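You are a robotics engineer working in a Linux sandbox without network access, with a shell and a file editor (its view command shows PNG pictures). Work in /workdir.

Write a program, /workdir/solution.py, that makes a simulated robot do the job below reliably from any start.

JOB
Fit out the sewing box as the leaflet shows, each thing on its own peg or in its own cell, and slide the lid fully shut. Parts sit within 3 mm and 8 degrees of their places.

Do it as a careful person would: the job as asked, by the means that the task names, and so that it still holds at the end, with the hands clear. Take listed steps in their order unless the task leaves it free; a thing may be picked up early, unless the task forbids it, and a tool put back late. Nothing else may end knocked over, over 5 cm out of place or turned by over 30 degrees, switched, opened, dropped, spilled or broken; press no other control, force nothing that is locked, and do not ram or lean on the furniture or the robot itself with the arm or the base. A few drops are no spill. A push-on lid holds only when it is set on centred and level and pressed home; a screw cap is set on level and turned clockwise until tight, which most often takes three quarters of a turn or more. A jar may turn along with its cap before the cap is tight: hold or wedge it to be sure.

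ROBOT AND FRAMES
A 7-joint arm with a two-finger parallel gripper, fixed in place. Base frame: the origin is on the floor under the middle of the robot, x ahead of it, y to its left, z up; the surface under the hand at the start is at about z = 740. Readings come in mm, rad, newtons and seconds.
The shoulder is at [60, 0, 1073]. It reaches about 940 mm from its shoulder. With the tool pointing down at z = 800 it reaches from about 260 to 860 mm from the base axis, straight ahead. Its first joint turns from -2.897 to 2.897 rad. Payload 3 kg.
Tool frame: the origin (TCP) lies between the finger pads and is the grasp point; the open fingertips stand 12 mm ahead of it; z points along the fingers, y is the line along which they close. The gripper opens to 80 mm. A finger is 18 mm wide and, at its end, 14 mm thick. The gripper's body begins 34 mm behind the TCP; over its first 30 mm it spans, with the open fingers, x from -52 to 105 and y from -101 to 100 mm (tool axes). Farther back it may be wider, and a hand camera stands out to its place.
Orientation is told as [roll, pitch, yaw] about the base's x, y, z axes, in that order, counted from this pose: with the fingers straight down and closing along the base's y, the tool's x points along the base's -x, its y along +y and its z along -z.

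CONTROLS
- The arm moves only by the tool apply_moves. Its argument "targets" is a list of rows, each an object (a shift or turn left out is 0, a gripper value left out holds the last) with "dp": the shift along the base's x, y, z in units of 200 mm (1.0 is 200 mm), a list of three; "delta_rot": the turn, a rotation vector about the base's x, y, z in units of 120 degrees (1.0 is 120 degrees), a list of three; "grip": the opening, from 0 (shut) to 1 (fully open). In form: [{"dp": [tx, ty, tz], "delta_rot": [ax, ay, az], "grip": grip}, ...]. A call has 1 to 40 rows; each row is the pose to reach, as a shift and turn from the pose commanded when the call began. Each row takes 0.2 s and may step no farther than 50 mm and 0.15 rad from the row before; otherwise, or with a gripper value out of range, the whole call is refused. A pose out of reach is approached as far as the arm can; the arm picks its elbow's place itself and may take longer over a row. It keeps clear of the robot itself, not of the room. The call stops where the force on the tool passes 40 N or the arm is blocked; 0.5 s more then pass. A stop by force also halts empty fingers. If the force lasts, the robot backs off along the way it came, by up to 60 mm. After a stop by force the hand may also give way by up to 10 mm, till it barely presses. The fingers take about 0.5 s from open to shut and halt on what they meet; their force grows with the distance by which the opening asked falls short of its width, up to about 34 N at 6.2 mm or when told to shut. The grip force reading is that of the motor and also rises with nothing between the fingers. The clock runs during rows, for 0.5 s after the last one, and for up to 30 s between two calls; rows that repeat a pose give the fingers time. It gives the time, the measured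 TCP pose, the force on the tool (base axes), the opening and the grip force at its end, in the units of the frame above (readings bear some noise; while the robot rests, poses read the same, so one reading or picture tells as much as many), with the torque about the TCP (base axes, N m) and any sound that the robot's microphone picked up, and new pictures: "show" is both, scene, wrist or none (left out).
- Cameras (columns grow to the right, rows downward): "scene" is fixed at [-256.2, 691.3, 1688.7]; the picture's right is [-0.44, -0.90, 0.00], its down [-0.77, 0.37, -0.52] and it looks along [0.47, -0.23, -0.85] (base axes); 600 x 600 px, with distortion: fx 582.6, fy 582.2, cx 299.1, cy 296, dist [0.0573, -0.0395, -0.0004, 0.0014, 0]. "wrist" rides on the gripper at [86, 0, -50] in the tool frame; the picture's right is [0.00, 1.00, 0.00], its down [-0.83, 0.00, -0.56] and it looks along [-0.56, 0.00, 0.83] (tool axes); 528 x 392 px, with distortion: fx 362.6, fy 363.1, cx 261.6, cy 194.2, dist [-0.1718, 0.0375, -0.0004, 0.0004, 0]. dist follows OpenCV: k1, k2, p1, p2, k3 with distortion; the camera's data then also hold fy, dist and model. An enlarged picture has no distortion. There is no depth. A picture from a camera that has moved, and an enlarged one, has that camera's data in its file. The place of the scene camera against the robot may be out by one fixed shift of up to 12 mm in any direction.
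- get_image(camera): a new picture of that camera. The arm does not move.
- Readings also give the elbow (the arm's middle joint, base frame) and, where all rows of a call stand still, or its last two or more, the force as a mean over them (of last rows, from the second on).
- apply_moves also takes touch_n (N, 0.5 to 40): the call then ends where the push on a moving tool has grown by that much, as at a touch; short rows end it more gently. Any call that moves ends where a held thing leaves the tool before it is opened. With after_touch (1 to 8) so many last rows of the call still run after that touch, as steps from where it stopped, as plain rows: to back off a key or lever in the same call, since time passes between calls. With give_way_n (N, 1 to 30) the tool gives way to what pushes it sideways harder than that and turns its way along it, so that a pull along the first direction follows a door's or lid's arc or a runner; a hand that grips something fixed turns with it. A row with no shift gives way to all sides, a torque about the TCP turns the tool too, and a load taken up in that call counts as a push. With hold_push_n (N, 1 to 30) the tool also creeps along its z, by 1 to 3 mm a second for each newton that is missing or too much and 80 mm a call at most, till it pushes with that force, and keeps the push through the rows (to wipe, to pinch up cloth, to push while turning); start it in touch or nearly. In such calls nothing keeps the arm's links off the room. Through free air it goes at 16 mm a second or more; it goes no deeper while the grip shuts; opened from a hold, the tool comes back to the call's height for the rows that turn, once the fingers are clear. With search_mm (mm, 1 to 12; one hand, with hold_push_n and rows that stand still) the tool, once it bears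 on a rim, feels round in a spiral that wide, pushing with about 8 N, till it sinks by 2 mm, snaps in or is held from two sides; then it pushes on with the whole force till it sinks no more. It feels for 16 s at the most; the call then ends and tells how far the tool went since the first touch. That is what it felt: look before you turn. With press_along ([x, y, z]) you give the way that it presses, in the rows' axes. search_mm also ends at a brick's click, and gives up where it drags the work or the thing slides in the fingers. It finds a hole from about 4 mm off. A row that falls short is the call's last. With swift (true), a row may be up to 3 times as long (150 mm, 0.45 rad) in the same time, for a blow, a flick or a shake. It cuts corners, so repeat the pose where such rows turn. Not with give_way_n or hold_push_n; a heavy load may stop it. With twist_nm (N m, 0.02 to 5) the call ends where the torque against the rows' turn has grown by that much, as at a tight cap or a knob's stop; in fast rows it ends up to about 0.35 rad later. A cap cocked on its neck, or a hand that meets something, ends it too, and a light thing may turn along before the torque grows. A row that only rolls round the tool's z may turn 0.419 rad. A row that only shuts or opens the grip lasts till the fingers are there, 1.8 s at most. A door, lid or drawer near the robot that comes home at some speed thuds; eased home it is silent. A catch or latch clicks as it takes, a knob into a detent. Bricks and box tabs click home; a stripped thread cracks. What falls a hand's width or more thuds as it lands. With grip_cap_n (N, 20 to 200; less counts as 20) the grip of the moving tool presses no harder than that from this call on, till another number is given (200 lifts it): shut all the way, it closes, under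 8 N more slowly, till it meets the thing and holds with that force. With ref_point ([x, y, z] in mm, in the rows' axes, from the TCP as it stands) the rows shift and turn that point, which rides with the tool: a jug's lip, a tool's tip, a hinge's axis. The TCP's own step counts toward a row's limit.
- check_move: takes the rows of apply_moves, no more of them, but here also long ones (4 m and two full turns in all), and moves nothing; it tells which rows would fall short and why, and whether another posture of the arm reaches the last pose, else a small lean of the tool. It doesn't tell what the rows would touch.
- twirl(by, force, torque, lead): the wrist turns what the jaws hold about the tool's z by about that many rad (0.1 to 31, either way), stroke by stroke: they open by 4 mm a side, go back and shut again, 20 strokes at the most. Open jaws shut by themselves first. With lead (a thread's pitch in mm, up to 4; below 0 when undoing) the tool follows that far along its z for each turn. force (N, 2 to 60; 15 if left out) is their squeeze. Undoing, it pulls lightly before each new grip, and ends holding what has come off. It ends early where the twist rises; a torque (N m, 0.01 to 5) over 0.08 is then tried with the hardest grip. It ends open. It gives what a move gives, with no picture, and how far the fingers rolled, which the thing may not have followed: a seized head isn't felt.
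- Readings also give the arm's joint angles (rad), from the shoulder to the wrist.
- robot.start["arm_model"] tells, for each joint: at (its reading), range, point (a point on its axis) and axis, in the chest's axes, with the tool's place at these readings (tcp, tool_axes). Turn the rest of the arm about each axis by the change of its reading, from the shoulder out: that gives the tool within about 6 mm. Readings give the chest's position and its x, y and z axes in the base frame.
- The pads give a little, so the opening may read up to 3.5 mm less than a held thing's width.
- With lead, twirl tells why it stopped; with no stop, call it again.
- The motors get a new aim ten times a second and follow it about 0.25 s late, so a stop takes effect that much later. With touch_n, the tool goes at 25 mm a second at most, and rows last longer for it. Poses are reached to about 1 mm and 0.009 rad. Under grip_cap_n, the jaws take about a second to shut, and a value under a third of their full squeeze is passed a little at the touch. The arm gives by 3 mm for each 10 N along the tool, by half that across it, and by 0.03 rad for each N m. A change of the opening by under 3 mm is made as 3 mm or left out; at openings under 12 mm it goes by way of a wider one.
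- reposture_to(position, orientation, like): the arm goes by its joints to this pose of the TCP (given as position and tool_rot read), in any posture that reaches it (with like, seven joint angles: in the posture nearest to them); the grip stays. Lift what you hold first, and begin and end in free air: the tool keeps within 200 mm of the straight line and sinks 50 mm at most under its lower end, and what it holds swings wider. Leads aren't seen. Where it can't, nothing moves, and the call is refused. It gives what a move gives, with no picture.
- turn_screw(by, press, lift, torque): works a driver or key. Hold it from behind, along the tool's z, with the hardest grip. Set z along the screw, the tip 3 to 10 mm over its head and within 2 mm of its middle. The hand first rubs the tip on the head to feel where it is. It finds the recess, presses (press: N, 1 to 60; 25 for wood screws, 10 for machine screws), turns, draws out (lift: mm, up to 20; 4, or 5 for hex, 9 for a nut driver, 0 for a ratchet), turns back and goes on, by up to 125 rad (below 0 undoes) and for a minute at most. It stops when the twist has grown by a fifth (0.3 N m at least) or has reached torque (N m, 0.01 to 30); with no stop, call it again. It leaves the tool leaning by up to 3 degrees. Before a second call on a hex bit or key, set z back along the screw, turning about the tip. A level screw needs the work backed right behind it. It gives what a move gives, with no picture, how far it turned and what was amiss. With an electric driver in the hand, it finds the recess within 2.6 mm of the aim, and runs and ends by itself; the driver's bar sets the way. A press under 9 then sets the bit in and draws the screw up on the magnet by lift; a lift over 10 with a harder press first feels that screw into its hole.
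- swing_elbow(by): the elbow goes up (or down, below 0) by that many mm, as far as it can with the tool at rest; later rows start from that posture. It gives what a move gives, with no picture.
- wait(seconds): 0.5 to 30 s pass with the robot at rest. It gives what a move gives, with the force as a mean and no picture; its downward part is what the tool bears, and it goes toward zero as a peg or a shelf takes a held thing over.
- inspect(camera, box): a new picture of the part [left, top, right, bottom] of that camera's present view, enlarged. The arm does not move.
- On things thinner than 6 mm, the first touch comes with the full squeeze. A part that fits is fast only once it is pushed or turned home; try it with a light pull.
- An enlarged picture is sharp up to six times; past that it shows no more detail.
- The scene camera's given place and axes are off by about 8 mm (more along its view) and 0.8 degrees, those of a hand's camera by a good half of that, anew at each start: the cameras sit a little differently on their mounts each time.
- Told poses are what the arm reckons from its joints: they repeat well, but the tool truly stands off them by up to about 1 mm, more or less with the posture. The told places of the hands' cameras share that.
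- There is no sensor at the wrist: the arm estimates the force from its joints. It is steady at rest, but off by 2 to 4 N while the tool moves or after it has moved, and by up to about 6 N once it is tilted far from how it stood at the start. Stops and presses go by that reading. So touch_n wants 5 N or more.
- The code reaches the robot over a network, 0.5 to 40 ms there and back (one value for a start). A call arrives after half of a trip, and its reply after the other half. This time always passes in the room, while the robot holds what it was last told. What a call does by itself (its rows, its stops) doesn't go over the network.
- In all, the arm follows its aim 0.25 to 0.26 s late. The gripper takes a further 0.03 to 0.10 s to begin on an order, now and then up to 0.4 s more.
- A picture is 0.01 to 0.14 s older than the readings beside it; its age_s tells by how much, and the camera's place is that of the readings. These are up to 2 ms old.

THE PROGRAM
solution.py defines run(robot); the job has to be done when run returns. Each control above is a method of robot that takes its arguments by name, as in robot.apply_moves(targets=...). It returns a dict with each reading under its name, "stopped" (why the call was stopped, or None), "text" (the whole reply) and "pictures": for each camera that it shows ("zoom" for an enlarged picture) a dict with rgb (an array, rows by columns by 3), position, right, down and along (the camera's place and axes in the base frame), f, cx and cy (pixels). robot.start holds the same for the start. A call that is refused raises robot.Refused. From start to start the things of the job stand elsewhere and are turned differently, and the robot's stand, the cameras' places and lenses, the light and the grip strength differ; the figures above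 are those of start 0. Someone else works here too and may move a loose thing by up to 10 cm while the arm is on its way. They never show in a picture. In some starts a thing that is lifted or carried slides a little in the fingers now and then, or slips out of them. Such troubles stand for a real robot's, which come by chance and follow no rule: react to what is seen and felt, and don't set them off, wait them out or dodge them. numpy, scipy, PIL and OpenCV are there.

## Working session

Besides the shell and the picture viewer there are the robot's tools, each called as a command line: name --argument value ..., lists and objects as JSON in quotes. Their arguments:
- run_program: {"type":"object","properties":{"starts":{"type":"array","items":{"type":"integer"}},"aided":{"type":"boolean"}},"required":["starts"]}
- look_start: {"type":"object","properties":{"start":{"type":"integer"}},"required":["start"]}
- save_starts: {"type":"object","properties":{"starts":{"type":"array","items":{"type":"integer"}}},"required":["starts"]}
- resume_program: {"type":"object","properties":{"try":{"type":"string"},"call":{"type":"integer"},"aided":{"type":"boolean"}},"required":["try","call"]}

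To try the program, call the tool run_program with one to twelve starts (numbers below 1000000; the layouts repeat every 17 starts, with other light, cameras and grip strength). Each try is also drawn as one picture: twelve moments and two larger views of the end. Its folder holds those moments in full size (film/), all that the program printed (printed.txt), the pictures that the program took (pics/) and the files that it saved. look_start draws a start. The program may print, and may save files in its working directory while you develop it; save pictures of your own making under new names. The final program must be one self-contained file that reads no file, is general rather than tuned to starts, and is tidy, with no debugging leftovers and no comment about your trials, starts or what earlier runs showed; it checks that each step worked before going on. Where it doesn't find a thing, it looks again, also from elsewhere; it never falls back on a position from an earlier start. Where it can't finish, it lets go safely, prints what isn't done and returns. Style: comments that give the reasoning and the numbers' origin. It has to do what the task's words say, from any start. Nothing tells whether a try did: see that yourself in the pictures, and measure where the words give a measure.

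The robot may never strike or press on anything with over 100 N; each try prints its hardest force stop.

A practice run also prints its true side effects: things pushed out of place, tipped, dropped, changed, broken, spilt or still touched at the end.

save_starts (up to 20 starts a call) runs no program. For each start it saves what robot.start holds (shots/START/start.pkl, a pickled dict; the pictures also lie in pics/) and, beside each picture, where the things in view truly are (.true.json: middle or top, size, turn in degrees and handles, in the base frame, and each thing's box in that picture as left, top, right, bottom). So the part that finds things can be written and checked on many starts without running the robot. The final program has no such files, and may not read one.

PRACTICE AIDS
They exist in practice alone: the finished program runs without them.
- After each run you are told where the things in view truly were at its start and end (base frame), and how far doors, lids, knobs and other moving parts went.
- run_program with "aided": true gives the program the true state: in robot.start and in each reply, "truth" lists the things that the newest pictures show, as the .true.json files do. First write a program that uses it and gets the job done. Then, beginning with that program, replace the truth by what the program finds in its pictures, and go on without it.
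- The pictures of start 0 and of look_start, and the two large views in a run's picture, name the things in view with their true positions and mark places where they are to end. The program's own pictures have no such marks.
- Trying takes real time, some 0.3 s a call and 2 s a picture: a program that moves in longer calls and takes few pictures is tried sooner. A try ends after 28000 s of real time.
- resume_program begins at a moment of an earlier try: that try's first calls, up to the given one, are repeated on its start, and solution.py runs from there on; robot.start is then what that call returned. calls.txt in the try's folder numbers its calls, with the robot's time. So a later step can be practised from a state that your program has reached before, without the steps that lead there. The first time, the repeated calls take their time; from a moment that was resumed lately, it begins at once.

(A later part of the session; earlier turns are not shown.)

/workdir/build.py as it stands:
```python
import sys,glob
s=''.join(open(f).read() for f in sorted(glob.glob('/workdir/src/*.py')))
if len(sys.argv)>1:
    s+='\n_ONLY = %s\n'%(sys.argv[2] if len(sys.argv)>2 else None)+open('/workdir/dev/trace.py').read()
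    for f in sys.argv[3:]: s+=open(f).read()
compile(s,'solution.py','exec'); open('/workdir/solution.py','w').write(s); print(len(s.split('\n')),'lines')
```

```bash
cd /workdir && python3 build.py dev && sed -n 300,330p src/c_vision.py && sed -n 1,85p src/d_things.py && cat src/e_arm.py
```

```text
2050 lines
def calibrate(camera, shape, pose, views, cover=()):
    """Learn the camera's error on its mount from a thing seen with the hand turned
    in several ways; gives the thing's pose.  Each view is first fitted alone,
    because the error (up to about 10 mm and 0.8 degrees) puts them at odds."""
    alone = [refine(shape, pose, [view], spread_of(6, 1), cover) for view in views]
    prior = np.diag(np.r_[[30] * 3, [0.003, 0.003, 0.2], [10] * 3, [0.02] * 3] ** -2.0)
    for mm in (0.6, 0.6, 0.4, 0.3, 0.2):
        left, right, centre = prior.copy(), np.zeros(12), carry(pose, shape.middle)
        for view, own in zip(views, alone):
            for m in match_all([view], shape, own, cover, 3 * mm):
                offsets, weights = m.nearest(np.zeros(m.count), m.width(mm))
                offsets = offsets + m.by_pose @ np.r_[carry(own, shape.middle) - centre, rotvec(pose, own)]
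                both = np.c_[m.by_pose, m.by_camera]
                left += both.T * weights @ both
                right += both.T * weights @ offsets
        step = np.linalg.solve(left, right)
        pose = nudge(pose, step[:6], centre)
        camera.error = camera.error @ nudge(np.eye(4), step[6:], np.zeros(3))
        alone = [refine(shape, pose, [view], spread_of(1, 0.2), cover) for view in views]
    return pose


# ------------------------------------------------------------------ things

def stances(*rests):
    """Turns in which a thing may rest, from (axis, tilt, sweep, count): tilted so
    about that axis, then turned to count headings over sweep degrees."""
    return [turn(Z, sweep * i / count) @ turn(axis, tilt)
            for axis, tilt, sweep, count in rests for i in range(count)]


def half_turn(axis, z=0.0):
    return shift(z=z) @ turn(axis, 180) @ shift(z=-z)


class Grip:
    """A way to hold a thing: the tool's pose in the thing's frame, the width
    between the pads, and a cost that grows as the hold gets less sure."""

    def __init__(self, pose, width, cost=0.0):
        self.pose, self.width, self.cost = pose, width, cost


def pinch(point, closing, tilt, width, cost):
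    """The grip with the middle of the fingertips at a point, closing along that
    heading (0 is the thing's y) and tilted so far about the closing line."""
    return Grip(shift(*point) @ turn(Z, closing) @ turn(Y, tilt) @ DOWN @ shift(z=-TIP), width, cost)


def barrel_grips(width, low, high, tilts, closings=(0,), at=(0, 0)):
    """Grips across a round body that is about that wide from low to high."""
    grips, heights = [], np.arange(low + 0.25, high, 0.5)
    axis = np.c_[np.tile(at, (len(heights), 1)), heights]
    for tilt, closing, depth in itertools.product(tilts, closings, (3.5, 5, 7, 10, 14)):
        grip = pinch((*at, high - depth if abs(tilt) < 90 else low + depth), closing, tilt, width, 0)
        x, _, z = carry(inv(grip.pose), axis).T
        on_pad = 0.5 * ((abs(x) < 9) & (z < TIP) & (z > TIP - 18)).sum()
        if on_pad >= 3:
            grip.cost = 24 / min(on_pad, 12) - 2
            grips.append(grip)
    return grips


def end_grips(radius, height):
    """Grips on the two flat ends of a spool, to get a lying one out of a tight spot."""
    return [Grip(shift(radius - depth, 0, height / 2) @ turn(Y, 90) @ turn(Z, 90) @ DOWN @ shift(z=-TIP),
                 height, 24 / depth) for depth in (4, 6, 9, 13)]


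def divider_grips(offsets, ribs=()):
    """By its faces from above; lying on its back it offers only a pair of ribs."""
    grips = [pinch((x, 0, DIVIDER_HEIGHT - depth), closing, tilt, 5, abs(x) / 8 + 14 / depth - 1)
             for x in offsets for depth in (9, 14) for closing in (0, 180) for tilt in (-30, -15, 0, 15, 30)]
    for x, side, tilt in itertools.product(ribs, (-1, 1), (40, 45, 50)):
        # The pads' corner leads; it stays 1 mm clear of the plate.
        y = -3.5 - 9 * np.cos(np.radians(tilt))
        grips.append(pinch((x, y, 25), 90 * side, -side * tilt, 13.5, 6))
    return grips


def block_grips():
    """Its cell leaves no room beside it, so it is best held by two of its pins."""
    grips = []
    for flip, tilt in itertools.product((0, 180), (-30, -15, 0, 15, 30)):
        for depth in (5, 7, 10):
            z, cost = PIN_TOP - depth, 24 / depth - 2
            grips += [pinch((0, y, z), 90 + flip, tilt, 36.2, cost + 0.5) for y in (-19, 19)]
            grips += [pinch((x, 0, z), flip, tilt, 43.2, cost + 0.5) for x in (-15.5, 15.5)]
        grips += [pinch((0, 0, 8), closing + flip, tilt, width, 0) for closing, width in ((90, 56), (0, 66))]
    return grips


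class Kind:
    """What a sort of thing looks like, how it may rest and how it may be held.

    rests: the stances that a search tries; the first is the usual one.
    wobble: how far (degrees, about its own axes) it may be from the nearest of them.
    twins: half turns that only its small details tell from the true pose.
    alike: turns that make no difference to it.
    above: the height from which on it has its colour.
    """

    def __init__(self, name, shape, colour, rests, wobble=7, twins=(), alike=(), above=0, grips=()):
        self.name, self.shape, self.colour, self.grips = name, shape, colour, grips
        self.wobble, self.twins, self.alike = wobble, twins, list(alike) or [np.eye(4)]
        self.core = shape.core[shape.core[:, 2] > above][:40]
        self.stances = [self.grounded(stance) for stance in stances(*rests)]
# --------------------------------------------------------------------- arm

SHOULDER = np.array([60.0, 0.0, 1073.0])
OPEN = 80.0


def twist(poses):
    """The tool's turn about the upright (degrees), its lean left aside."""
    r = poses[..., :3, :3] @ DOWN[:3, :3]
    return np.degrees(np.arctan2(r[..., 1, 0] - r[..., 0, 1], r[..., 0, 0] + r[..., 1, 1]))


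def bearing(points):
    return np.degrees(np.arctan2(points[..., 1], points[..., 0] - SHOULDER[0]))


def spin(poses):
    """How far the last joint is from the middle of its range, which spans 164 degrees each way."""
    return wrap(twist(poses) - bearing(poses[..., :3, 3]) - 45)


def strain(poses):
    """A cost for how awkward each tool pose is; infinite where it is out of reach.

    By the arm's model the wrist's centre lies 207 mm behind the TCP and 88 mm
    toward the shoulder, and the elbow keeps it 205 to 719 mm from the shoulder.
    """
    ahead = poses[..., :3, 2]
    wrist = poses[..., :3, 3] - 207 * ahead - SHOULDER
    reach = norm(wrist - 88 * unit(wrist - (wrist * ahead).sum(-1, keepdims=True) * ahead), axis=-1)
    tilt, turned = np.degrees(np.arccos(np.clip(-ahead[..., 2], -1, 1))), abs(spin(poses))
    roll = np.degrees(np.arcsin(np.clip(poses[..., 2, 1], -1, 1)))
    cost = ((tilt / 25) ** 2 + (roll / 12) ** 2
            + 4 * (ramp(reach, 665, 710) + ramp(reach, 275, 220) + ramp(turned, 110, 150)))
    return np.where((reach > 710) | (reach < 220) | (turned > 150) | (tilt > 58), np.inf, cost)


def route(start, end, stride):
    """Poses on the straight way to end, at most stride mm and 0.13 rad apart.
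    The hand turns that way round which keeps the last joint in its range."""
    leans = [rotvec(turn(Z, twist(pose)) @ DOWN, pose) for pose in (start, end)]
    count = int(norm(end[:3, 3] - start[:3, 3]) / stride) + 1
    while True:
        poses = [start]
        for t in np.arange(1, count + 1) / count:
            point = (1 - t) * start[:3, 3] + t * end[:3, 3]
            upright = turn(Z, bearing(point) + 45 + (1 - t) * spin(start) + t * spin(end)) @ DOWN
            poses.append(nudge(upright, np.r_[point, (1 - t) * leans[0] + t * leans[1]], np.zeros(3)))
        sharpest = max(norm(rotvec(a, b)) for a, b in itertools.pairwise(poses))
        if sharpest <= 0.13:
            return poses[1:]
        count = int(count * sharpest / 0.125) + 1


def raised(pose, z):
    """The pose lifted to at least that height."""
    return shift(z=max(0.0, z - pose[2, 3])) @ pose


@lru_cache(maxsize=100)
def hand_points(opening, fine):
    """Points on the hand in the tool frame, and the extra room that each should get.
    Without fine only the corners are given."""
    def between(low, high, step):
        return np.linspace(low, high, int((high - low) / step) + 2 if fine else 2)

    # A finger by its z: half width, inner and outer face.  It is straight for
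    # 18 mm from the tip and then bends outward to its mount.
    zs, halves, inners, outers = np.array([(-34, 11, 11, 26), (-22, 9, 10, 25), (-4, 9, 0, 15), (TIP, 9, 0, 14.3)]).T
    points = []
    for z in np.unique(np.r_[zs, between(zs[0], TIP, 2.5)]):
        half, inner, outer = (np.interp(z, zs, values) for values in (halves, inners, outers))
        xs, ys = between(-half, half, 3), between(inner, outer, 3)
        points += [(x, s * (opening / 2 + y), z) for x, y in grid(xs, ys) for s in (-1, 1)
                   if z == TIP or abs(x) == half or y == outer]
    fingers = len(points)
    # Body, the block at its back, the camera, and the wrist above them.
    for xs, ys, zs in (((-20, 20), (-101, 101), (-50, -35)), ((-32, 32), (-103, 103), (-100, -55)),
                       ((-52, -28), (-18, 18), (-75, -45)), ((70, 100), (-22, 22), (-69, -47)),
                       ((70, 110), (-22, 22), (-100, -66)), ((-55, 55), (-55, 55), (-280, -100))):
        block = grid(between(*xs, 12), between(*ys, 12), between(*zs, 25))
        points += [p for p in block if p[0] in xs or p[1] in ys or p[2] == zs[1]]
    return np.array(points), 3.0 * (np.arange(len(points)) >= fingers)


def clearance(things, tools, opening, fine=True, most=10.0):
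    """The least room, up to most, between the hand and the things at each tool pose."""
    points, extra = hand_points(round(opening), fine)
    spots = points @ tools[:, :3, :3].transpose(0, 2, 1) + tools[:, None, :3, 3]
    return np.minimum((distance(things, spots, most + 3) - extra).min(1), most)


class Arm:
    """Moves by absolute tool poses, in the frame in which the wrist camera's place is told."""

    def __init__(self, robot):
        self.robot = robot
        camera_says = told_pose(robot.start["pictures"]["wrist"]) @ inv(MOUNT)
        self.offset = camera_says[:3, 3] - robot.start["position"]
        self.read(robot.start)
        self.aim = self.pose

    def read(self, reply):
        self.pose = shift(*(reply["position"] + self.offset))
        self.pose[:3, :3] = Rotation.from_euler("xyz", reply["tool_rot"]).as_matrix() @ DOWN[:3, :3]
        self.opening, self.force = reply["gripper_width"], np.array(reply["ft_force"])

    def rows(self, poses):
        return [{"dp": list((pose[:3, 3] - self.aim[:3, 3]) / 200),
                 "delta_rot": list(rotvec(self.aim, pose) / np.radians(120))} for pose in poses]

    def follow(self, poses, opening=None, **options):
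        """Go through the poses; tells whether the last one was reached without a stop."""
        while poses:
            # A row tells its turn from where the call began, so keep that under half a turn.
            count = next((i for i, p in enumerate(poses[:40]) if norm(rotvec(self.aim, p)) > 2.8), 40)
            leg, poses = poses[:count], poses[count:]
            grip = {} if opening is None else {"grip": min(opening / OPEN, 1.0)}
            reply = self.robot.apply_moves(targets=[row | grip for row in self.rows(leg)], **options)
            self.read(reply)
            miss = np.r_[self.pose[:3, 3] - leg[-1][:3, 3], rotvec(leg[-1], self.pose)]
            if reply["stopped"] or norm(miss[:3]) > 2.5 or norm(miss[3:]) > 0.025:
                self.aim = self.pose
                return False
            # The next rows count from the pose commanded, which the readings only
            # scatter round: follow them slowly.
            self.aim = nudge(leg[-1], 0.25 * miss, leg[-1][:3, 3])
        return True

    def go(self, pose, stride=20):
        return self.follow(route(self.aim, pose, stride))

    def feel(self, pose, slow=15, touch=7):
        """Go there unless something is touched; the last slow mm at 10 mm/s,
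        since the arm runs on for a quarter of a second after a touch."""
        way = self.aim[:3, 3] - pose[:3, 3]
        near = shift(*(unit(way) * slow)) @ pose
        poses = route(self.aim, near, 5) + route(near, pose, 2) if norm(way) > slow else route(self.aim, pose, 2)
        return self.follow(poses, touch_n=touch)

    def rise(self, mm):
        """Straight up, gently at first."""
        start = shift(z=min(mm, 12)) @ self.aim
        return self.follow(route(self.aim, start, 5) + route(start, shift(z=mm) @ self.aim, 20))

    def grip(self, opening):
        self.read(self.robot.apply_moves(targets=[{"grip": min(opening / OPEN, 1.0)}]))


# ---------------------------------------------------------------- planning

class Options:
    """One end of a transfer: what each grip costs at each pose that the thing may have
    there.  The costs start too low and are worked out only where they may matter."""

    def __init__(self, grips, poses, costs, obstacles, play, shunned=()):
        self.grips, self.obstacles, self.play = grips, obstacles, play
        self.tools = np.array(poses) @ np.array([grip.pose for grip in grips])[:, None]
        self.plain = strain(self.tools) + costs
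        for tool in shunned:
            apart = abs(self.tools - tool)
            self.plain += 4 * ((apart[..., :3, :3].max((2, 3)) < 0.2) & (apart[..., :3, 3].max(2) < 15))
        self.costs, self.room = self.plain.copy(), np.zeros(self.plain.shape)
        self.least = self.costs.min(1)
        self.checks = np.zeros(self.plain.shape, int)

    def prefer(self, tool):
        """Charge for turning the hand away from this pose."""
        self.plain += abs(spin(self.tools) - spin(tool)) / 15
        self.costs = self.plain.copy()

    def improve(self, g):
        """Check the best pose for this grip one step further; False if nothing is left to check."""
        best = self.costs[g].argmin()
        if self.checks[g, best] == 2:
            return False
        fine = bool(self.checks[g, best])
        some = [best] if fine else np.nonzero(np.isfinite(self.costs[g]))[0]
        room = clearance(self.obstacles, self.tools[g, some], self.grips[g].width + self.play, fine)
        crowding = np.where(room > 0.4, 12 / np.clip(room, 0.4, 8) - 1.5, np.inf)
        self.room[g, some], self.costs[g, some] = room, self.plain[g, some] + crowding
        self.checks[g, some] += 1
        self.least[g] = self.costs[g].min()
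        return True


class Plan:
    """The cheapest grip that suits all ends; for each end the index of the thing's
    pose, the tool's pose and the room round the hand.  Its cost is infinite if none does."""

    def __init__(self, *ends):
        grips = ends[0].grips
        own = np.array([grip.cost for grip in grips])
        while True:
            totals = own + sum(end.least for end in ends)
            g = totals.argmin()
            if np.isinf(totals[g]) or not any(end.improve(g) for end in ends):
                break
        self.cost, self.grip = totals[g], grips[g]
        self.picks = [end.costs[g].argmin() for end in ends]
        self.tools = [end.tools[g, i] for end, i in zip(ends, self.picks)]
        self.rooms = [end.room[g, i] for end, i in zip(ends, self.picks)]
```

```bash
cd /workdir && cat src/f_bench.py
```

```text
# ------------------------------------------------------------------- bench

class Stuck(Exception):
    """The job can't go on; the text tells why."""


def aimed(point, yaw, pitch, far):
    """The tool pose that puts a point in the middle of the wrist picture, so far away."""
    return shift(*point) @ turn(Z, yaw) @ turn(Y, pitch) @ DOWN @ shift(*-carry(MOUNT, far * Z))


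def best_of(found):
    return max(found, key=lambda pair: pair[0])


class Bench:
    """What is known of the table and the things on it, and the ways to look and move there."""

    def __init__(self, robot, box, lid, others):
        self.robot, self.arm, self.camera, self.scene = robot, Arm(robot), Camera(), Camera()
        self.box, self.lid, self.parts = box, lid, [box, lid, *others]
        self.board = None
        self.ground, self.leaflet, self.clutter = [], [], []
        self.held, self.hold = None, None       # the part in the fingers and its pose in the tool frame

    def known(self, *but):
        """The parts that stand somewhere known; one in the fingers doesn't count."""
        return [part for part in self.parts if part.pose is not None and part not in (self.held, *but)]

    def things(self, *but):
        return self.known(*but) + self.leaflet + self.clutter

    def obstacles(self, *but):
        return self.ground + self.things(*but)

    def cover(self, *but):
        """All that may hide something; the lid is milky enough to count."""
        return self.known(*but) + self.leaflet + [self.held] * (self.held not in (None, *but))

    def in_box(self, points):
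        return (abs(carry(inv(self.box.pose), points)[..., :2]) < (118, 75.5)).all(-1)

    def on_table(self, points):
        """Which points lie where a part may be: on the table, within 16 cm of the board."""
        x, y, _ = carry(inv(self.board), points).T
        return (abs(x) < BOARD_HALF[0] + 160) & (y > -BOARD_HALF[1] - 50) & (y < BOARD_HALF[1] + 160)

    # ---- moving

    def travel(self, goal, opening=None):
        """Up, across and down to a pose, as low as leaves the hand and its load 12 mm of room."""
        arm, obstacles = self.arm, self.obstacles()
        for high in max(arm.aim[2, 3], goal[2, 3]) + np.arange(0, 400, 20):
            start, end = raised(arm.aim, high), raised(goal, high)
            tools = np.array(route(start, end, 15))
            if clearance(obstacles, tools, OPEN, False, 15).min() < 15:
                continue
            if self.held:
                load = carry(self.hold, self.held.shape.skin)
                if distance(obstacles, np.array([carry(tool, load) for tool in tools]), 12).min() < 12:
                    continue
            if clearance(obstacles, tools, OPEN, True, 12).min() >= 12:
                break
        stride, poses = 30 if self.held else 45, []
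        for a, b in itertools.pairwise([arm.aim, start, end, goal]):
            if not np.allclose(a, b):
                # The arm lags behind: a repeated row keeps it from cutting the corner.
                poses += route(a, b, stride) + [b]
        return arm.follow(poses, opening)

    # ---- looking

    def snap(self):
        view = View(self.robot.get_image(camera="wrist")["pictures"]["wrist"], self.camera, self.arm.opening)
        if self.held:
            self.held.pose = view.tool @ self.hold
        return view

    def view_from(self, goal):
        self.travel(goal, None if self.held else OPEN)
        return self.snap()

    def overview(self, point, yaw, pitch, far):
        """A view from high above, with less pitch where the arm couldn't reach so far."""
        goals = np.array([aimed(point, yaw, less, far) for less in np.arange(pitch, -30, -3)])
        return self.view_from(goals[np.maximum(strain(goals), 6).argmin()])

    def survey(self, swing=0):
        """Two rows of four views that overlap and cover the board and 15 cm round it."""
        yaw = heading(self.board[:3, 1]) + swing
        spots = [(x, -80, 30, 340) for x in (345, 115, -115, -345)]
        spots += [(x, 170, 25, 370) for x in (-345, -115, 115, 345)]
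        return [self.overview(carry(self.board, (x, y, 5)), yaw, pitch, far) for x, y, pitch, far in spots]

    def look_at(self, points, far, cover, count=2):
        """Views of these points from different sides, chosen to hide little of them."""
        centre, views = points.mean(0), []
        goals = np.array([aimed(centre, yaw, pitch, far * factor) for yaw, pitch, factor
                          in grid(np.arange(0, 360, 20), (-20, -5, 10, 25), (1, 1.4))])
        eyes = (goals @ MOUNT)[:, :3, 3]
        costs = strain(goals) + 6 * (norm(eyes - centre, axis=1) / far - 1)
        costs[clearance(self.obstacles(), goals, OPEN, False, 25) < 20] = np.inf
        for thing in cover:
            if norm(thing.middle - centre) < thing.shape.radius + 100:
                back = inv(thing.pose)
                costs += [15 * thing.shape.hides(carry(back, points), carry(back, eye)).mean() for eye in eyes]
        while len(views) < count and np.isfinite(costs.min()):
            best = (costs + abs(spin(goals) - spin(self.arm.aim)) / 60).argmin()
            views.append(self.view_from(goals[best]))
            costs += 12 * ramp(unit(eyes - centre) @ unit(eyes[best] - centre), np.cos(0.8), np.cos(0.25))
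        return views

    def look_at_part(self, part):
        points = carry(part.pose, part.kind.core[:16])
        return self.look_at(points, 145 + 0.9 * part.shape.radius, self.cover(part))

    def find(self, part, views, near=None, radius=np.inf, wanted=1):
        """Where in the views this part may be, as (likeness, pose), best first."""
        others, cover, top = self.things(part), self.cover(part), self.board[2, 3] + BOARD_HEIGHT

        def allowed(points, inside=False):
            close = True if near is None else norm((points - near)[:, :2], axis=1) < radius
            right_side = True if part is self.box else self.in_box(points) == inside
            return close & right_side & self.on_table(points) & (distance(others, points, 1) > 0)

        found = search(part.kind, views, [top - 3], allowed, cover, wanted)
        if near is not None and part is not self.box and self.in_box(near):
            # In the box it may lie on the floor, on the block or on top of a peg.
            levels = top + np.array([SILL, RIM] if part is self.lid else [FLOOR, FLOOR + 14, FLOOR + 28])
            found += search(part.kind, views, levels, lambda points: allowed(points, True), cover)
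        return distinct(part.kind, found)

    def fit(self, part, views):
        """The part's likeness and pose in the views, if it is about where it is thought to be."""
        cover, spread = self.cover(part), spread_of(1.5, min(4, 90 / part.shape.radius))
        return best_variant(part.kind, refine(part.shape, part.pose, views, spread, cover), views, cover)

    def guesses(self, part):
        """Places where the part may be, from ever wider searches."""
        if part.pose is not None:
            last = np.r_[part.middle[:2], self.board[2, 3]]
            yield part.pose
            yield from [pose for _, pose in self.find(part, self.look_at(last[None], 300, []), last)[:2]]
        for swing in (90, 0):
            yield from [pose for _, pose in self.find(part, self.survey(swing))[:3]]
            if part is not self.box:
                views = self.look_at(self.box.middle[None], 230 + swing / 2, [], 3)
                yield from [pose for _, pose in self.find(part, views, self.box.middle, 140)[:2]]

    def locate(self, part):
        """Measure a part from close by, after searching for it if need be.
        Gives the views that show it; none if it isn't found."""
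        for guess in self.guesses(part):
            part.pose = guess
            views, expected = self.look_at_part(part), part.middle
            if part is not self.box and self.in_box(expected):
                self.track(self.box, views)
            found = [self.fit(part, views)]
            if found[0][0] < 0.6:
                found += self.find(part, views, expected, 25 + 0.3 * part.shape.radius)
            if best_of(found)[0] < LIKELY:
                found += self.find(part, views, expected)
            score, pose = best_of(found)
            if score > LIKELY and norm(carry(pose, part.shape.middle) - expected) > 25:
                part.pose = pose
                views = self.look_at_part(part)
                score, pose = self.fit(part, views)
            if score > LIKELY:
                part.pose = pose
                return views
        part.pose = None
        return []

    def find_tab(self, tape, views):
        """Turn the tape measure's pose so that x points to its metal tab.  The tab
        shows as a gap in the yellow of the case, in views that face it."""
        tab, spins = grid([25.7, 27], [-2.2, 0, 2.2], [6.5, 9, 11.5]), stances((X, 0, 360, 180))
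        gap, yellow = np.zeros((2, len(spins)))
        for side in (0, 120, 240, None):
            for view in views:
                eye = carry(inv(tape.pose), view.eye)
                for i, spun in enumerate(spins):
                    points = carry(spun, tab)
                    points = carry(tape.pose, points[tape.shape.hides(points, 2 * points[0] - eye, 1)])
                    points = points[view.sees(points, self.cover())]
                    shares = sample(view.mask("yellow"), view.project(points)) / 255
                    gap[i], yellow[i] = gap[i] + (1 - shares).sum(), yellow[i] + shares.sum()
            if (gap - yellow).max() > 6 or side is None:
                break
            undercut = carry(tape.pose @ turn(Z, side), [(23.5, 0, 1)])
            views = self.look_at(undercut, 160, self.cover(), 1)
        tape.pose = tape.pose @ spins[(gap - yellow).argmax()]

    def track(self, part, views):
        """Follow the box, or the block in it: both are light and get shoved a little.
        Tells whether the views show it near where it was."""
        cover = self.cover(part)
        poses = [refine(part.shape, part.pose, views, spread_of((mm, mm, 0.1), (0.02, 0.02, mm / 3)), cover)
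                 for mm in (1, 3)]
        score, pose = best_of((likeness(part.kind, pose, views, cover) * handicap, pose)
                              for pose, handicap in zip(poses, (1, 0.9)))
        # Rightly placed, the box has a likeness of 0.55 or more; the block is half hidden.
        seen = score > (0.45 if part is self.box else 0.2)
        if seen:
            self.move(part, pose)
        return seen

    def move(self, base, pose):
        """Note a new pose of the box or the block; what is in the box has gone along."""
        change = pose @ inv(base.pose)
        for part in self.known(base) if base is self.box else []:
            if self.in_box(part.middle):
                part.pose = change @ part.pose
        base.pose = pose

    def relocate(self, base):
        """Measure the box or the block anew, wherever it is now."""
        before = base.pose
        found = self.locate(base)
        after, base.pose = base.pose, before
        if not found:
            raise Stuck(f"the {base.kind.name} is no longer in sight")
        self.move(base, min((after @ same for same in base.kind.alike), key=lambda p: norm(rotvec(before, p))))

    def watch_box(self, before=None):
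        """The box's pose as the fixed camera shows it.  That camera is off by a centimetre
        or two, so only the change since an earlier such pose counts: the box is moved by that."""
        whole = View(self.robot.start["pictures"]["scene"], self.scene)
        middle, half = whole.project(self.box.middle) - MARGIN, 160 * whole.scale(self.box.middle)
        corners = np.clip(np.r_[middle - half, middle + half], 0, whole.rgb.shape[0] - 2 * MARGIN)
        reply = self.robot.inspect(camera="scene", box=[int(c) for c in corners])
        views = [View(reply["pictures"]["zoom"], self.scene)]
        if before is None:
            found = search(BOX, views, [self.box.pose[2, 3]], self.on_table)
            pose = found[0][1] if found else self.box.pose
            return pose @ half_turn(Z) if pose[:3, 0] @ self.box.pose[:3, 0] < 0 else pose
        poses = [refine(BOX.shape, before @ shift(-x), views, spread_of((4, 4, 0.05), (0.02, 0.02, 1)))
                 for x in (0, 10, 20, 30)]
        score, pose = best_of((likeness(BOX, pose, views), pose) for pose in poses)
        if score < 0.15:
            return before
        self.move(self.box, self.box.pose @ inv(before) @ pose)
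        return pose

    # ---- taking stock

    def rough_board(self):
        """The board as the fixed camera shows it, good to about 3 cm."""
        picture = self.robot.start["pictures"]["scene"]
        for yaw in (0, 40, -80):
            if yaw:     # the arm may have hidden it
                self.arm.go(shift(*SHOULDER) @ turn(Z, yaw) @ shift(*-SHOULDER) @ self.arm.aim)
                picture = self.robot.get_image(camera="scene")["pictures"]["scene"]
            self.scene.balance([picture])
            board = find_board([View(picture, self.scene)], TABLE + BOARD_HEIGHT)
            if board is not None:
                return board
        raise Stuck("the blue board is not in sight")

    def find_box(self, views):
        """Find the box, and on it calibrate the wrist camera."""
        top = self.board[2, 3] + BOARD_HEIGHT
        rough = [guess for view in views for guess in propose(BOX, BOX.usual, view, top, self.on_table, ())]
        for _, pose, _ in sorted(rough, key=lambda guess: -guess[0])[:3]:
            middle = carry(pose, BOX.shape.middle)
            around = [self.overview(middle, bearing(middle) + yaw, pitch, 290)
                      for yaw, pitch in ((-75, 5), (-40, 35), (0, -10), (45, 30), (90, 0), (130, 25))]
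            # Views with the box off their middle keep its heading apart from the camera's roll.
            around += [view for view in views if view.sees(carry(pose, BOX.shape.edges[:, :3])).mean() > 0.4]
            self.camera.error = np.eye(4)
            pose = calibrate(self.camera, BOX.shape, pose, around)
            score, pose = best_of((likeness(BOX, p, around), p) for p in (pose, pose @ half_turn(Z)))
            if score > 0.15:
                return calibrate(self.camera, BOX.shape, pose, around)
        raise Stuck("the sewing box is not in sight")

    def take_stock(self):
        """Find everything before anything is moved, so that the hand can keep clear of it."""
        self.board = self.rough_board()
        views = self.survey()
        self.camera.balance([{"rgb": view.rgb} for view in views])
        self.box.pose = self.find_box(views)
        self.board = find_board(views, self.box.pose[2, 3])
        if self.board is None:
            raise Stuck("the blue board is not in sight")
        table = Shape(1).solid((-900, 900), (-600, 600), (-200, 0))
        self.ground = [Thing(board_shape(), self.board), Thing(table, self.board)]
        self.leaflet, self.clutter = find_leaflet(views[4:], self.board), find_clutter(views, self.board)
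        # Big things first: they hide the small ones.
        kinds = sorted({part.kind for part in self.parts[1:]},
                       key=lambda kind: (kind is not RACK, -kind.shape.radius, kind.name))
        sure = [self.box]
        for kind in kinds:
            parts = [part for part in self.parts if part.kind is kind]
            for part, (score, pose) in zip(parts, self.find(parts[0], views, wanted=len(parts))):
                part.pose = pose
                sure += [part] * bool(score > SURE)
        for part in self.parts:
            if part not in sure:
                self.locate(part)
```

```bash
cd /workdir && cat src/g_job.py
```

```text
# --------------------------------------------------------------------- job

class Fitting(Part):
    """A part with its place on a base, which is the box or the bobbin block.

    Where the fingers don't fit beside it, it is let go up to drop mm above its
    seat; guided tells that a peg or groove then leads it down.
    """

    def __init__(self, kind, base, place, drop=0, guided=True):
        super().__init__(kind)
        self.base, self.place, self.drop, self.guided = base, place, drop, guided

    @property
    def home(self):
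        return self.base.pose @ self.place

    def errors(self):
        """How far it is from its place: mm and degrees."""
        home, poses = self.home, [self.pose @ same for same in self.kind.alike]
        if self.kind.is_round:
            degrees = min(angle(pose[:3, 2], home[:3, 2]) for pose in poses)
        else:
            degrees = np.degrees(min(norm(rotvec(home, pose)) for pose in poses))
        return norm(self.middle - carry(home, self.shape.middle)), degrees

    def is_home(self):
        """Within the task's 3 mm and 8 degrees, less a little for the measuring."""
        if self.pose is None or self.base.pose is None:
            return False
        mm, degrees = self.errors()
        return mm < 2.5 and degrees < 7


def leaflet_steps(box):
    """The parts in the leaflet's order, each with its place as the leaflet shows it.
    A divider's x points away from the tall wall at one of its ends."""
    block = Fitting(BLOCK, box, shift(0, CELL_Y, FLOOR), 22, guided=False)
    return [
        Fitting(LONG, box, shift(0, LONG_Y, FLOOR)),
        *(Fitting(SHORT, box, shift(x, CELL_Y, FLOOR) @ turn(Z, 90)) for x in (-SHORT_X, SHORT_X)),
        *(Fitting(reel, box, shift(x, PEG_Y, FLOOR), 24) for reel, x in zip(REELS, PEG_XS)),
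        Fitting(THIMBLE, box, shift(POST_X, PEG_Y, POST_SEAT), 10),
        block,
        *(Fitting(BOBBIN, block, shift(*pin, BLOCK_TOP), 10) for pin in PINS),
        Fitting(TAPE, box, shift(CELL_X, CELL_Y, FLOOR), 22, guided=False),
        Fitting(CUSHION, box, shift(-CELL_X, CELL_Y, FLOOR), 30, guided=False),
    ]


class Job:
    def __init__(self, robot):
        self.box, self.lid = Part(BOX), Part(LID)
        self.steps = leaflet_steps(self.box)
        self.bench = Bench(robot, self.box, self.lid, [Part(RACK), *self.steps])
        self.arm = self.bench.arm
        self.width = self.grasped = 0.0     # of the held part: its true width, and the opening read
        self.bias = np.eye(4)               # by which the picture misplaces the held part
        self.failed = []                    # tool poses at which taking the present part has failed

    # ---- planning

    def takes(self, part):
        """The options for taking the part from where it is; the pads need 3 mm of play each."""
        pose, kind = part.pose, part.kind
        if len(kind.alike) >= len(SPINS) and abs(pose[2, 2]) < 0.998:
            # Spin a leaning round thing in thought so that one of the grips closes level.
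            pose = pose @ turn(Z, heading(pose[2, :2]))
        poses = [pose @ same for same in kind.alike]
        return Options(kind.grips, poses, 0, self.bench.obstacles(part), 6, self.failed)

    def gives(self, part, grips, drops):
        """The options for letting the part go at these heights over its seat; the pads open by 2 mm each."""
        poses = [shift(z=drop) @ part.home @ same for drop in drops for same in part.kind.alike]
        costs = np.repeat(drops, len(part.kind.alike)) * (0.15 if part.guided else 0.5)
        return Options(grips, poses, costs, self.bench.obstacles(part), 4)

    def parks(self, part, grips, stance):
        """The options for setting the part down in this stance on a free spot of the board."""
        bench, shape = self.bench, part.shape
        spots = carry(bench.board, grid(np.arange(-330, 331, 15), np.arange(-150, 151, 15), [BOARD_HEIGHT]))
        awkward = abs(norm((spots - SHOULDER)[:, :2], axis=1) - 540) / 12
        centred = part.kind.grounded(stance)
        centred = shift(*-carry(centred, shape.middle)[:2]) @ centred
        poses, costs = [], []
        for spun in SPINS:
            if not poses or shape.radius > 30:
                points = spots[:, None] + carry(spun @ centred, shape.skin[:14])
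                room = distance(bench.things(part), points, 70).min(1)
                inward = (BOARD_HALF - abs(carry(inv(bench.board), points)[..., :2])).min((1, 2))
                scores = np.where((room > 6) & (inward > 5), room + np.minimum(inward, 50) - awkward, -np.inf)
            poses.append(shift(*spots[scores.argmax()] + 0.3 * Z) @ spun @ centred)
            costs.append(0 if np.isfinite(scores.max()) else np.inf)
        return Options(grips, poses, costs, bench.obstacles(part), 8)

    def choose(self, part):
        """A plan for the part's next move, and whether that move ends in its place."""
        grips, takes = part.kind.grips, self.takes(part)
        gives = self.gives(part, grips, np.arange(0.3, part.drop + 1, max(part.drop / 9, 1.2)))
        direct, ideal = Plan(takes, gives), Plan(gives)
        # Standing it up first is a second move, worth it only for a much better plan.
        if direct.cost < ideal.cost + 9:
            return direct, True
        upright = Plan(takes, self.parks(part, grips, UPRIGHT_POSE))
        if direct.cost < upright.cost + ideal.cost:
            return direct, True
        if np.isfinite(upright.cost):
            return upright, False
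        # Upside down it takes two quarter turns; so it does from where only its ends are free.
        return Plan(takes, self.parks(part, grips, LYING_POSE)), False

    # ---- handling

    def grasp(self, part, plan, views):
        """Grip the part; False if it has moved since the views or isn't held as planned."""
        arm, bench, width = self.arm, self.bench, plan.grip.width
        relative = inv(part.pose) @ plan.tools[0]
        opening = width + 6 + 2 * np.clip(plan.rooms[0] - 3, 0, 4)
        if bench.travel(shift(z=50) @ plan.tools[0], opening):
            view, cover = bench.snap(), bench.cover(part)
            pose = refine(part.shape, part.pose, [view] + views, spread_of(0.5, 15 / part.shape.radius), cover)
            in_sight = view.sees(carry(pose, part.kind.core), cover).mean() > 0.5
            if in_sight and likeness(part.kind, pose, [view], cover) < 0.2:
                return False
            tool = pose @ relative
            arm.go(shift(z=45) @ tool)
            if arm.feel(tool) or norm(arm.pose[:3, 3] - tool[:3, 3]) < 1.5:
                arm.grip(0)
                # The pads give, so the opening reads up to 3.5 mm under the width.
                if max(1, width - 4.5) < arm.opening < width + 2:
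                    bench.held, bench.hold = part, inv(arm.pose) @ pose
                    bench.hold[1, 3] = inv(relative)[1, 3]      # the pads have centred it
                    self.width, self.grasped, self.bias = width, arm.opening, np.eye(4)
                    return True
                arm.grip(opening)
            arm.rise(50)
        self.failed.append(plan.tools[0])
        return False

    def lift(self):
        self.arm.rise(45)
        return self.still_held()

    def still_held(self):
        bench = self.bench
        if self.arm.opening < max(0.8, self.grasped - 3):
            bench.held.pose, bench.held = self.arm.pose @ bench.hold, None
        return bench.held is not None

    def measure_hold(self, view):
        """See how the part sits in the fingers.  One view tells distance poorly, so the
        part is taken to slide only as gravity pulls it, and to pivot between the pads."""
        bench, fits = self.bench, []
        part, axes = bench.held, view.tool[:3, :3]
        along = np.c_[np.cross(axes[:, 1], Z), axes[:, 1], Z]
        lever = part.middle - carry(view.tool, (0, 0, TIP - 5))
        for mm, degrees, handicap in ((0.6, 1, 1), (4, 7, 0.9)):
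            degrees = min(degrees, 120 * mm / part.shape.radius)
            sag = 2 if part is self.lid else 0.5
            spread = spread_of((0.3, 0.3, mm), (sag, degrees, 0.5), along, axes, lever)
            pose = refine(part.shape, part.pose @ self.bias, [view], spread)
            fits.append((handicap * likeness(part.kind, pose, [view]), pose @ inv(self.bias)))
        score, pose = best_of(fits)
        if score > 0.15:
            part.pose, bench.hold = pose, inv(view.tool) @ pose
        return score

    def carry_to(self, tool):
        """Take the held part there and measure it in the fingers; the view, or None if it is lost."""
        self.bench.travel(tool)
        if not self.still_held():
            return None
        view = self.bench.snap()
        self.measure_hold(view)
        return view

    def let_go(self, opening):
        bench = self.bench
        bench.held.pose, bench.held = self.arm.pose @ bench.hold, None
        self.arm.grip(opening)
        self.arm.rise(50)

    def lower_divider(self, part, goal):
        """A divider has 0.5 mm of play at each end.  So it is dipped in at the tall wall
        first, laid against that wall, and only then levelled and led down into its ribs."""
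        arm, home = self.arm, part.home
        end, dip = part.shape.solids[:, 0].min(), 2 * (part.kind is LONG)
        way = []
        for x, z, degrees in ((2, 60, dip), (2, 40, dip), (-1, 40, dip), (-1, 37, dip / 3), (-0.5, 30, 0)):
            change = shift(end + x, 0, z) @ turn(Y, -degrees) @ shift(-end)
            way += route(way[-1] if way else arm.aim, home @ change @ inv(home) @ goal, 2.5 if z < 60 else 10)
        # The bevels need some push to guide it.
        return arm.follow(way, touch_n=12) and arm.feel(goal, touch=12)

    def set_in(self, part, plan):
        """Carry the held part over its place, aim by a picture, and lower it by feel."""
        arm, bench, tool = self.arm, self.bench, plan.tools[-1]
        for aside in ((0, 0), (0, 0), (0, 1.2), (0, -1.2), (1.2, 0), (-1.2, 0)):
            foot = carry(tool @ bench.hold, part.shape.skin)[:, 2].min()
            view = self.carry_to(shift(z=self.box.pose[2, 3] + RIM + 13 - foot) @ tool)
            if view is None:
                return
            for base in dict.fromkeys([self.box, part.base]):
                if not bench.track(base, [view]):
                    bench.relocate(base)
            gives = self.gives(part, [Grip(inv(bench.hold), self.width)], np.arange(0.3, part.drop + 2, 0.6))
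            gives.prefer(tool)
            plan = Plan(gives)
            if np.isinf(plan.cost):
                break
            tool = plan.tools[0]
            if norm((tool - view.tool)[:2, 3]) > 10 or norm(arm.aim[:3, 3] - view.tool[:3, 3]) > 10:
                continue        # too far from where the picture was taken: aim again
            goal = shift(*part.home[:3, :2] @ aside) @ tool
            arm.go(raised(goal, arm.aim[2, 3]))
            reached = self.lower_divider(part, goal) if part.kind in (LONG, SHORT) else arm.feel(goal, 25)
            if not self.still_held():
                return
            if reached or arm.pose[2, 3] < goal[2, 3] + 1.5:
                self.let_go(self.width + 4 + 2 * np.clip(plan.rooms[0] - 3, 0, 3))
                part.pose = part.home
                return
        self.set_down(part)

    def set_down(self, part, plan=None):
        """Set the held part on a free spot, to be taken again from there."""
        arm, bench = self.arm, self.bench
        for stance in (UPRIGHT_POSE, LYING_POSE):
            if plan is None or np.isinf(plan.cost):
                plan = Plan(self.parks(part, [Grip(inv(bench.hold), self.width)], stance))
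        if np.isinf(plan.cost):
            raise Stuck(f"there is no way to set the {part.kind.name} down")
        planned = plan.tools[-1]
        goal = planned @ inv(plan.grip.pose)
        if self.carry_to(shift(z=25 + part.shape.radius / 3) @ planned) is None:
            return
        # Of the poses that look alike, take the one that turns the hand least.
        tool = min((goal @ same @ inv(bench.hold) for same in part.kind.alike),
                   key=lambda pose: norm(rotvec(planned, pose)))
        arm.feel(raised(tool, arm.aim[2, 3]), 0)
        arm.feel(shift(z=-0.8) @ tool)
        self.let_go(self.width + 12)

    def install(self, part):
        """Move the part until a look shows it in its place."""
        self.failed = []
        for _ in range(9):
            views = self.bench.locate(part)
            if not views:
                return False
            if part.is_home():
                # The block's pins keep their order only if its pose isn't turned end for end.
                part.pose = min((part.pose @ same for same in part.kind.alike),
                                key=lambda pose: norm(rotvec(part.home, pose)))
                return True
            if part.kind is TAPE:
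                self.bench.find_tab(part, views)
            plan, final = self.choose(part)
            if np.isinf(plan.cost):
                return False
            if self.grasp(part, plan, views) and self.lift():
                (self.set_in if final else self.set_down)(part, plan)
        return False

    def recheck(self):
        """Before the lid goes on: see that no part was put out of place by a later one."""
        bench = self.bench
        views = bench.look_at(carry(self.box.pose, [(0, 0, FLOOR)]), 220, bench.cover(), 3)
        if not bench.track(self.box, views):
            bench.relocate(self.box)
        for part in self.steps:
            if part.is_home():
                score, pose = bench.fit(part, views)
                # A part that the others hide too much for a fit is taken to be where it was seen.
                part.pose = pose if score > SURE else part.pose
            if not part.is_home() and part.base.pose is not None:
                self.install(part)

    # ---- the lid

    def lid_pose(self, depth, lift=0.5):
        """The lid with its nose so far into the grooves, and so high over the sill."""
        return self.box.pose @ shift(MOUTH_X + LID_HALF - depth, 0, SILL + lift)

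    def lid_depth(self):
        """How far the lid is in its grooves; 0 if it is elsewhere."""
        if self.lid.pose is None:
            return 0
        start = self.lid_pose(0)
        x, y, z = carry(inv(start) @ self.lid.pose, (KNOB_X, 0, 0))
        return KNOB_X - x if np.hypot(y, z) < 4 and norm(rotvec(start, self.lid.pose)) < 0.1 else 0

    def lid_at(self, depth):
        return Options(LID.grips, [self.lid_pose(depth)], 0, self.bench.obstacles(self.lid), 6)

    def tare_lid(self):
        """The lid's nose is out of the picture, 16 cm from the knob, where the fit's least
        bias would be millimetres.  So learn that bias while the held lid still lies flat."""
        bench, pose = self.bench, self.arm.pose @ self.bench.hold
        flat = shift(*pose[:2, 3], self.box.pose[2, 3]) @ turn(Z, heading(pose[:3, 0]))
        if abs(pose[2, 3] - flat[2, 3]) < 2.5 and norm(rotvec(pose, flat)) < 0.03:
            pose = flat
        view = bench.snap()
        self.measure_hold(view)
        self.bias = inv(pose) @ self.lid.pose
        bench.hold = inv(view.tool) @ pose

    def enter_lid(self):
        """Lead the held lid half way into its grooves.  Their mouth is 6 mm high and narrows
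        to 4; the lid is 3 thick.  If its nose misses, the light box is shoved along without
        a force that could be felt, so the fixed camera watches the box."""
        arm, bench, lift = self.arm, self.bench, 1.4
        for _ in range(4):
            if self.carry_to(self.lid_pose(-20, 25) @ inv(bench.hold)) is None:
                return
            tool = self.lid_pose(-10, lift) @ inv(bench.hold)
            arm.go(raised(tool, arm.aim[2, 3]))
            arm.feel(tool)
            # The hand's own small error of angle tells at the nose too: make up for it.
            nose = carry(bench.hold, (-LID_HALF, 0, 0))
            amends, seen = shift(*carry(tool, nose) - carry(arm.pose, nose)), bench.watch_box()
            for stage in ([(-8, lift), (4, lift), (16, lift - 0.9)], [(45, lift - 0.9)]):
                tools = [arm.aim] + [amends @ self.lid_pose(*step) @ inv(bench.hold) for step in stage]
                arm.follow([pose for a, b in itertools.pairwise(tools) for pose in route(a, b, 2)], touch_n=15)
                seen = bench.watch_box(seen)
                self.lid.pose = arm.pose @ bench.hold
                if self.lid_depth() < stage[-1][0] - 5:
                    break
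            depth = self.lid_depth()
            if depth > 25:
                arm.follow(route(arm.aim, self.lid_pose(130) @ inv(bench.hold), 5), touch_n=20)
                if self.still_held():
                    self.let_go(self.width + 12)
                return
            # Stuck at once, it was under the sill; stuck later, it was against the grooves' lips.
            lift += 1.5 if depth < 2 else -1.5
            arm.go(amends @ self.lid_pose(-12, 1) @ inv(bench.hold), 3)
            if not self.still_held():
                return
        self.set_down(self.lid)

    def push_lid(self):
        """Push the lid home with one finger behind the knob, so that only its own weight
        rubs in the grooves.  2 mm more than the way needs move the box, not the lid."""
        arm, play = self.arm, 4
        plan = Plan(self.takes(self.lid), self.lid_at(GROOVE_LENGTH + play + 2))
        if np.isinf(plan.cost):
            raise Stuck("the lid's knob is out of reach")
        start, end = plan.tools
        self.bench.travel(shift(z=25) @ start, plan.grip.width + 2 * play)
        if arm.feel(start):
            arm.feel(end, 20, 20)
            arm.go(shift(*play * self.box.pose[:3, 0]) @ arm.aim, 2)
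            self.lid.pose = self.lid_pose(GROOVE_LENGTH)
        arm.rise(50)

    def shut_lid(self):
        """Move the lid until a look shows it shut."""
        self.failed = []
        for _ in range(9):
            views = self.bench.locate(self.lid)
            if not views:
                return False
            depth = self.lid_depth()
            if depth > GROOVE_LENGTH - 1.2:
                return True
            if depth > 0:
                self.push_lid()
                continue
            plan = Plan(self.takes(self.lid), self.lid_at(-20), self.lid_at(130))
            if np.isinf(plan.cost):
                raise Stuck("the lid can't be brought to its grooves")
            if self.grasp(self.lid, plan, views):
                self.tare_lid()
                if self.lift():
                    self.enter_lid()
        return False

    # ---- the whole

    def work(self):
        """Do all steps; tells whether the lid is shut.  It stays off while a part is amiss."""
        self.bench.take_stock()
        for part in self.steps:
            if part.base is self.box or part.base.is_home():
                self.install(part)
        self.recheck()
        return all(part.is_home() for part in self.steps) and self.shut_lid()

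    def retire(self):
        """Put down what is still held, and take the hand clear."""
        arm, bench = self.arm, self.bench
        if bench.held:
            with contextlib.suppress(Stuck):
                self.set_down(bench.held)
        if bench.held:
            arm.feel(shift(z=TABLE - arm.aim[2, 3]) @ arm.aim)
            self.let_go(OPEN)
        arm.go(raised(arm.aim, TABLE + 220))


def run(robot):
    job, shut = Job(robot), False
    try:
        shut = job.work()
    except (Stuck, robot.Refused) as trouble:
        print("Stopped:", trouble)
    with contextlib.suppress(robot.Refused):
        job.retire()
    undone = [f"the {part.kind.name} is not in its place" for part in job.steps if not part.is_home()]
    undone += ["the lid is not shut"] * (not shut)
    print("Not done: " + "; ".join(undone) if undone else "Done: all parts are in place and the lid is shut.")
```

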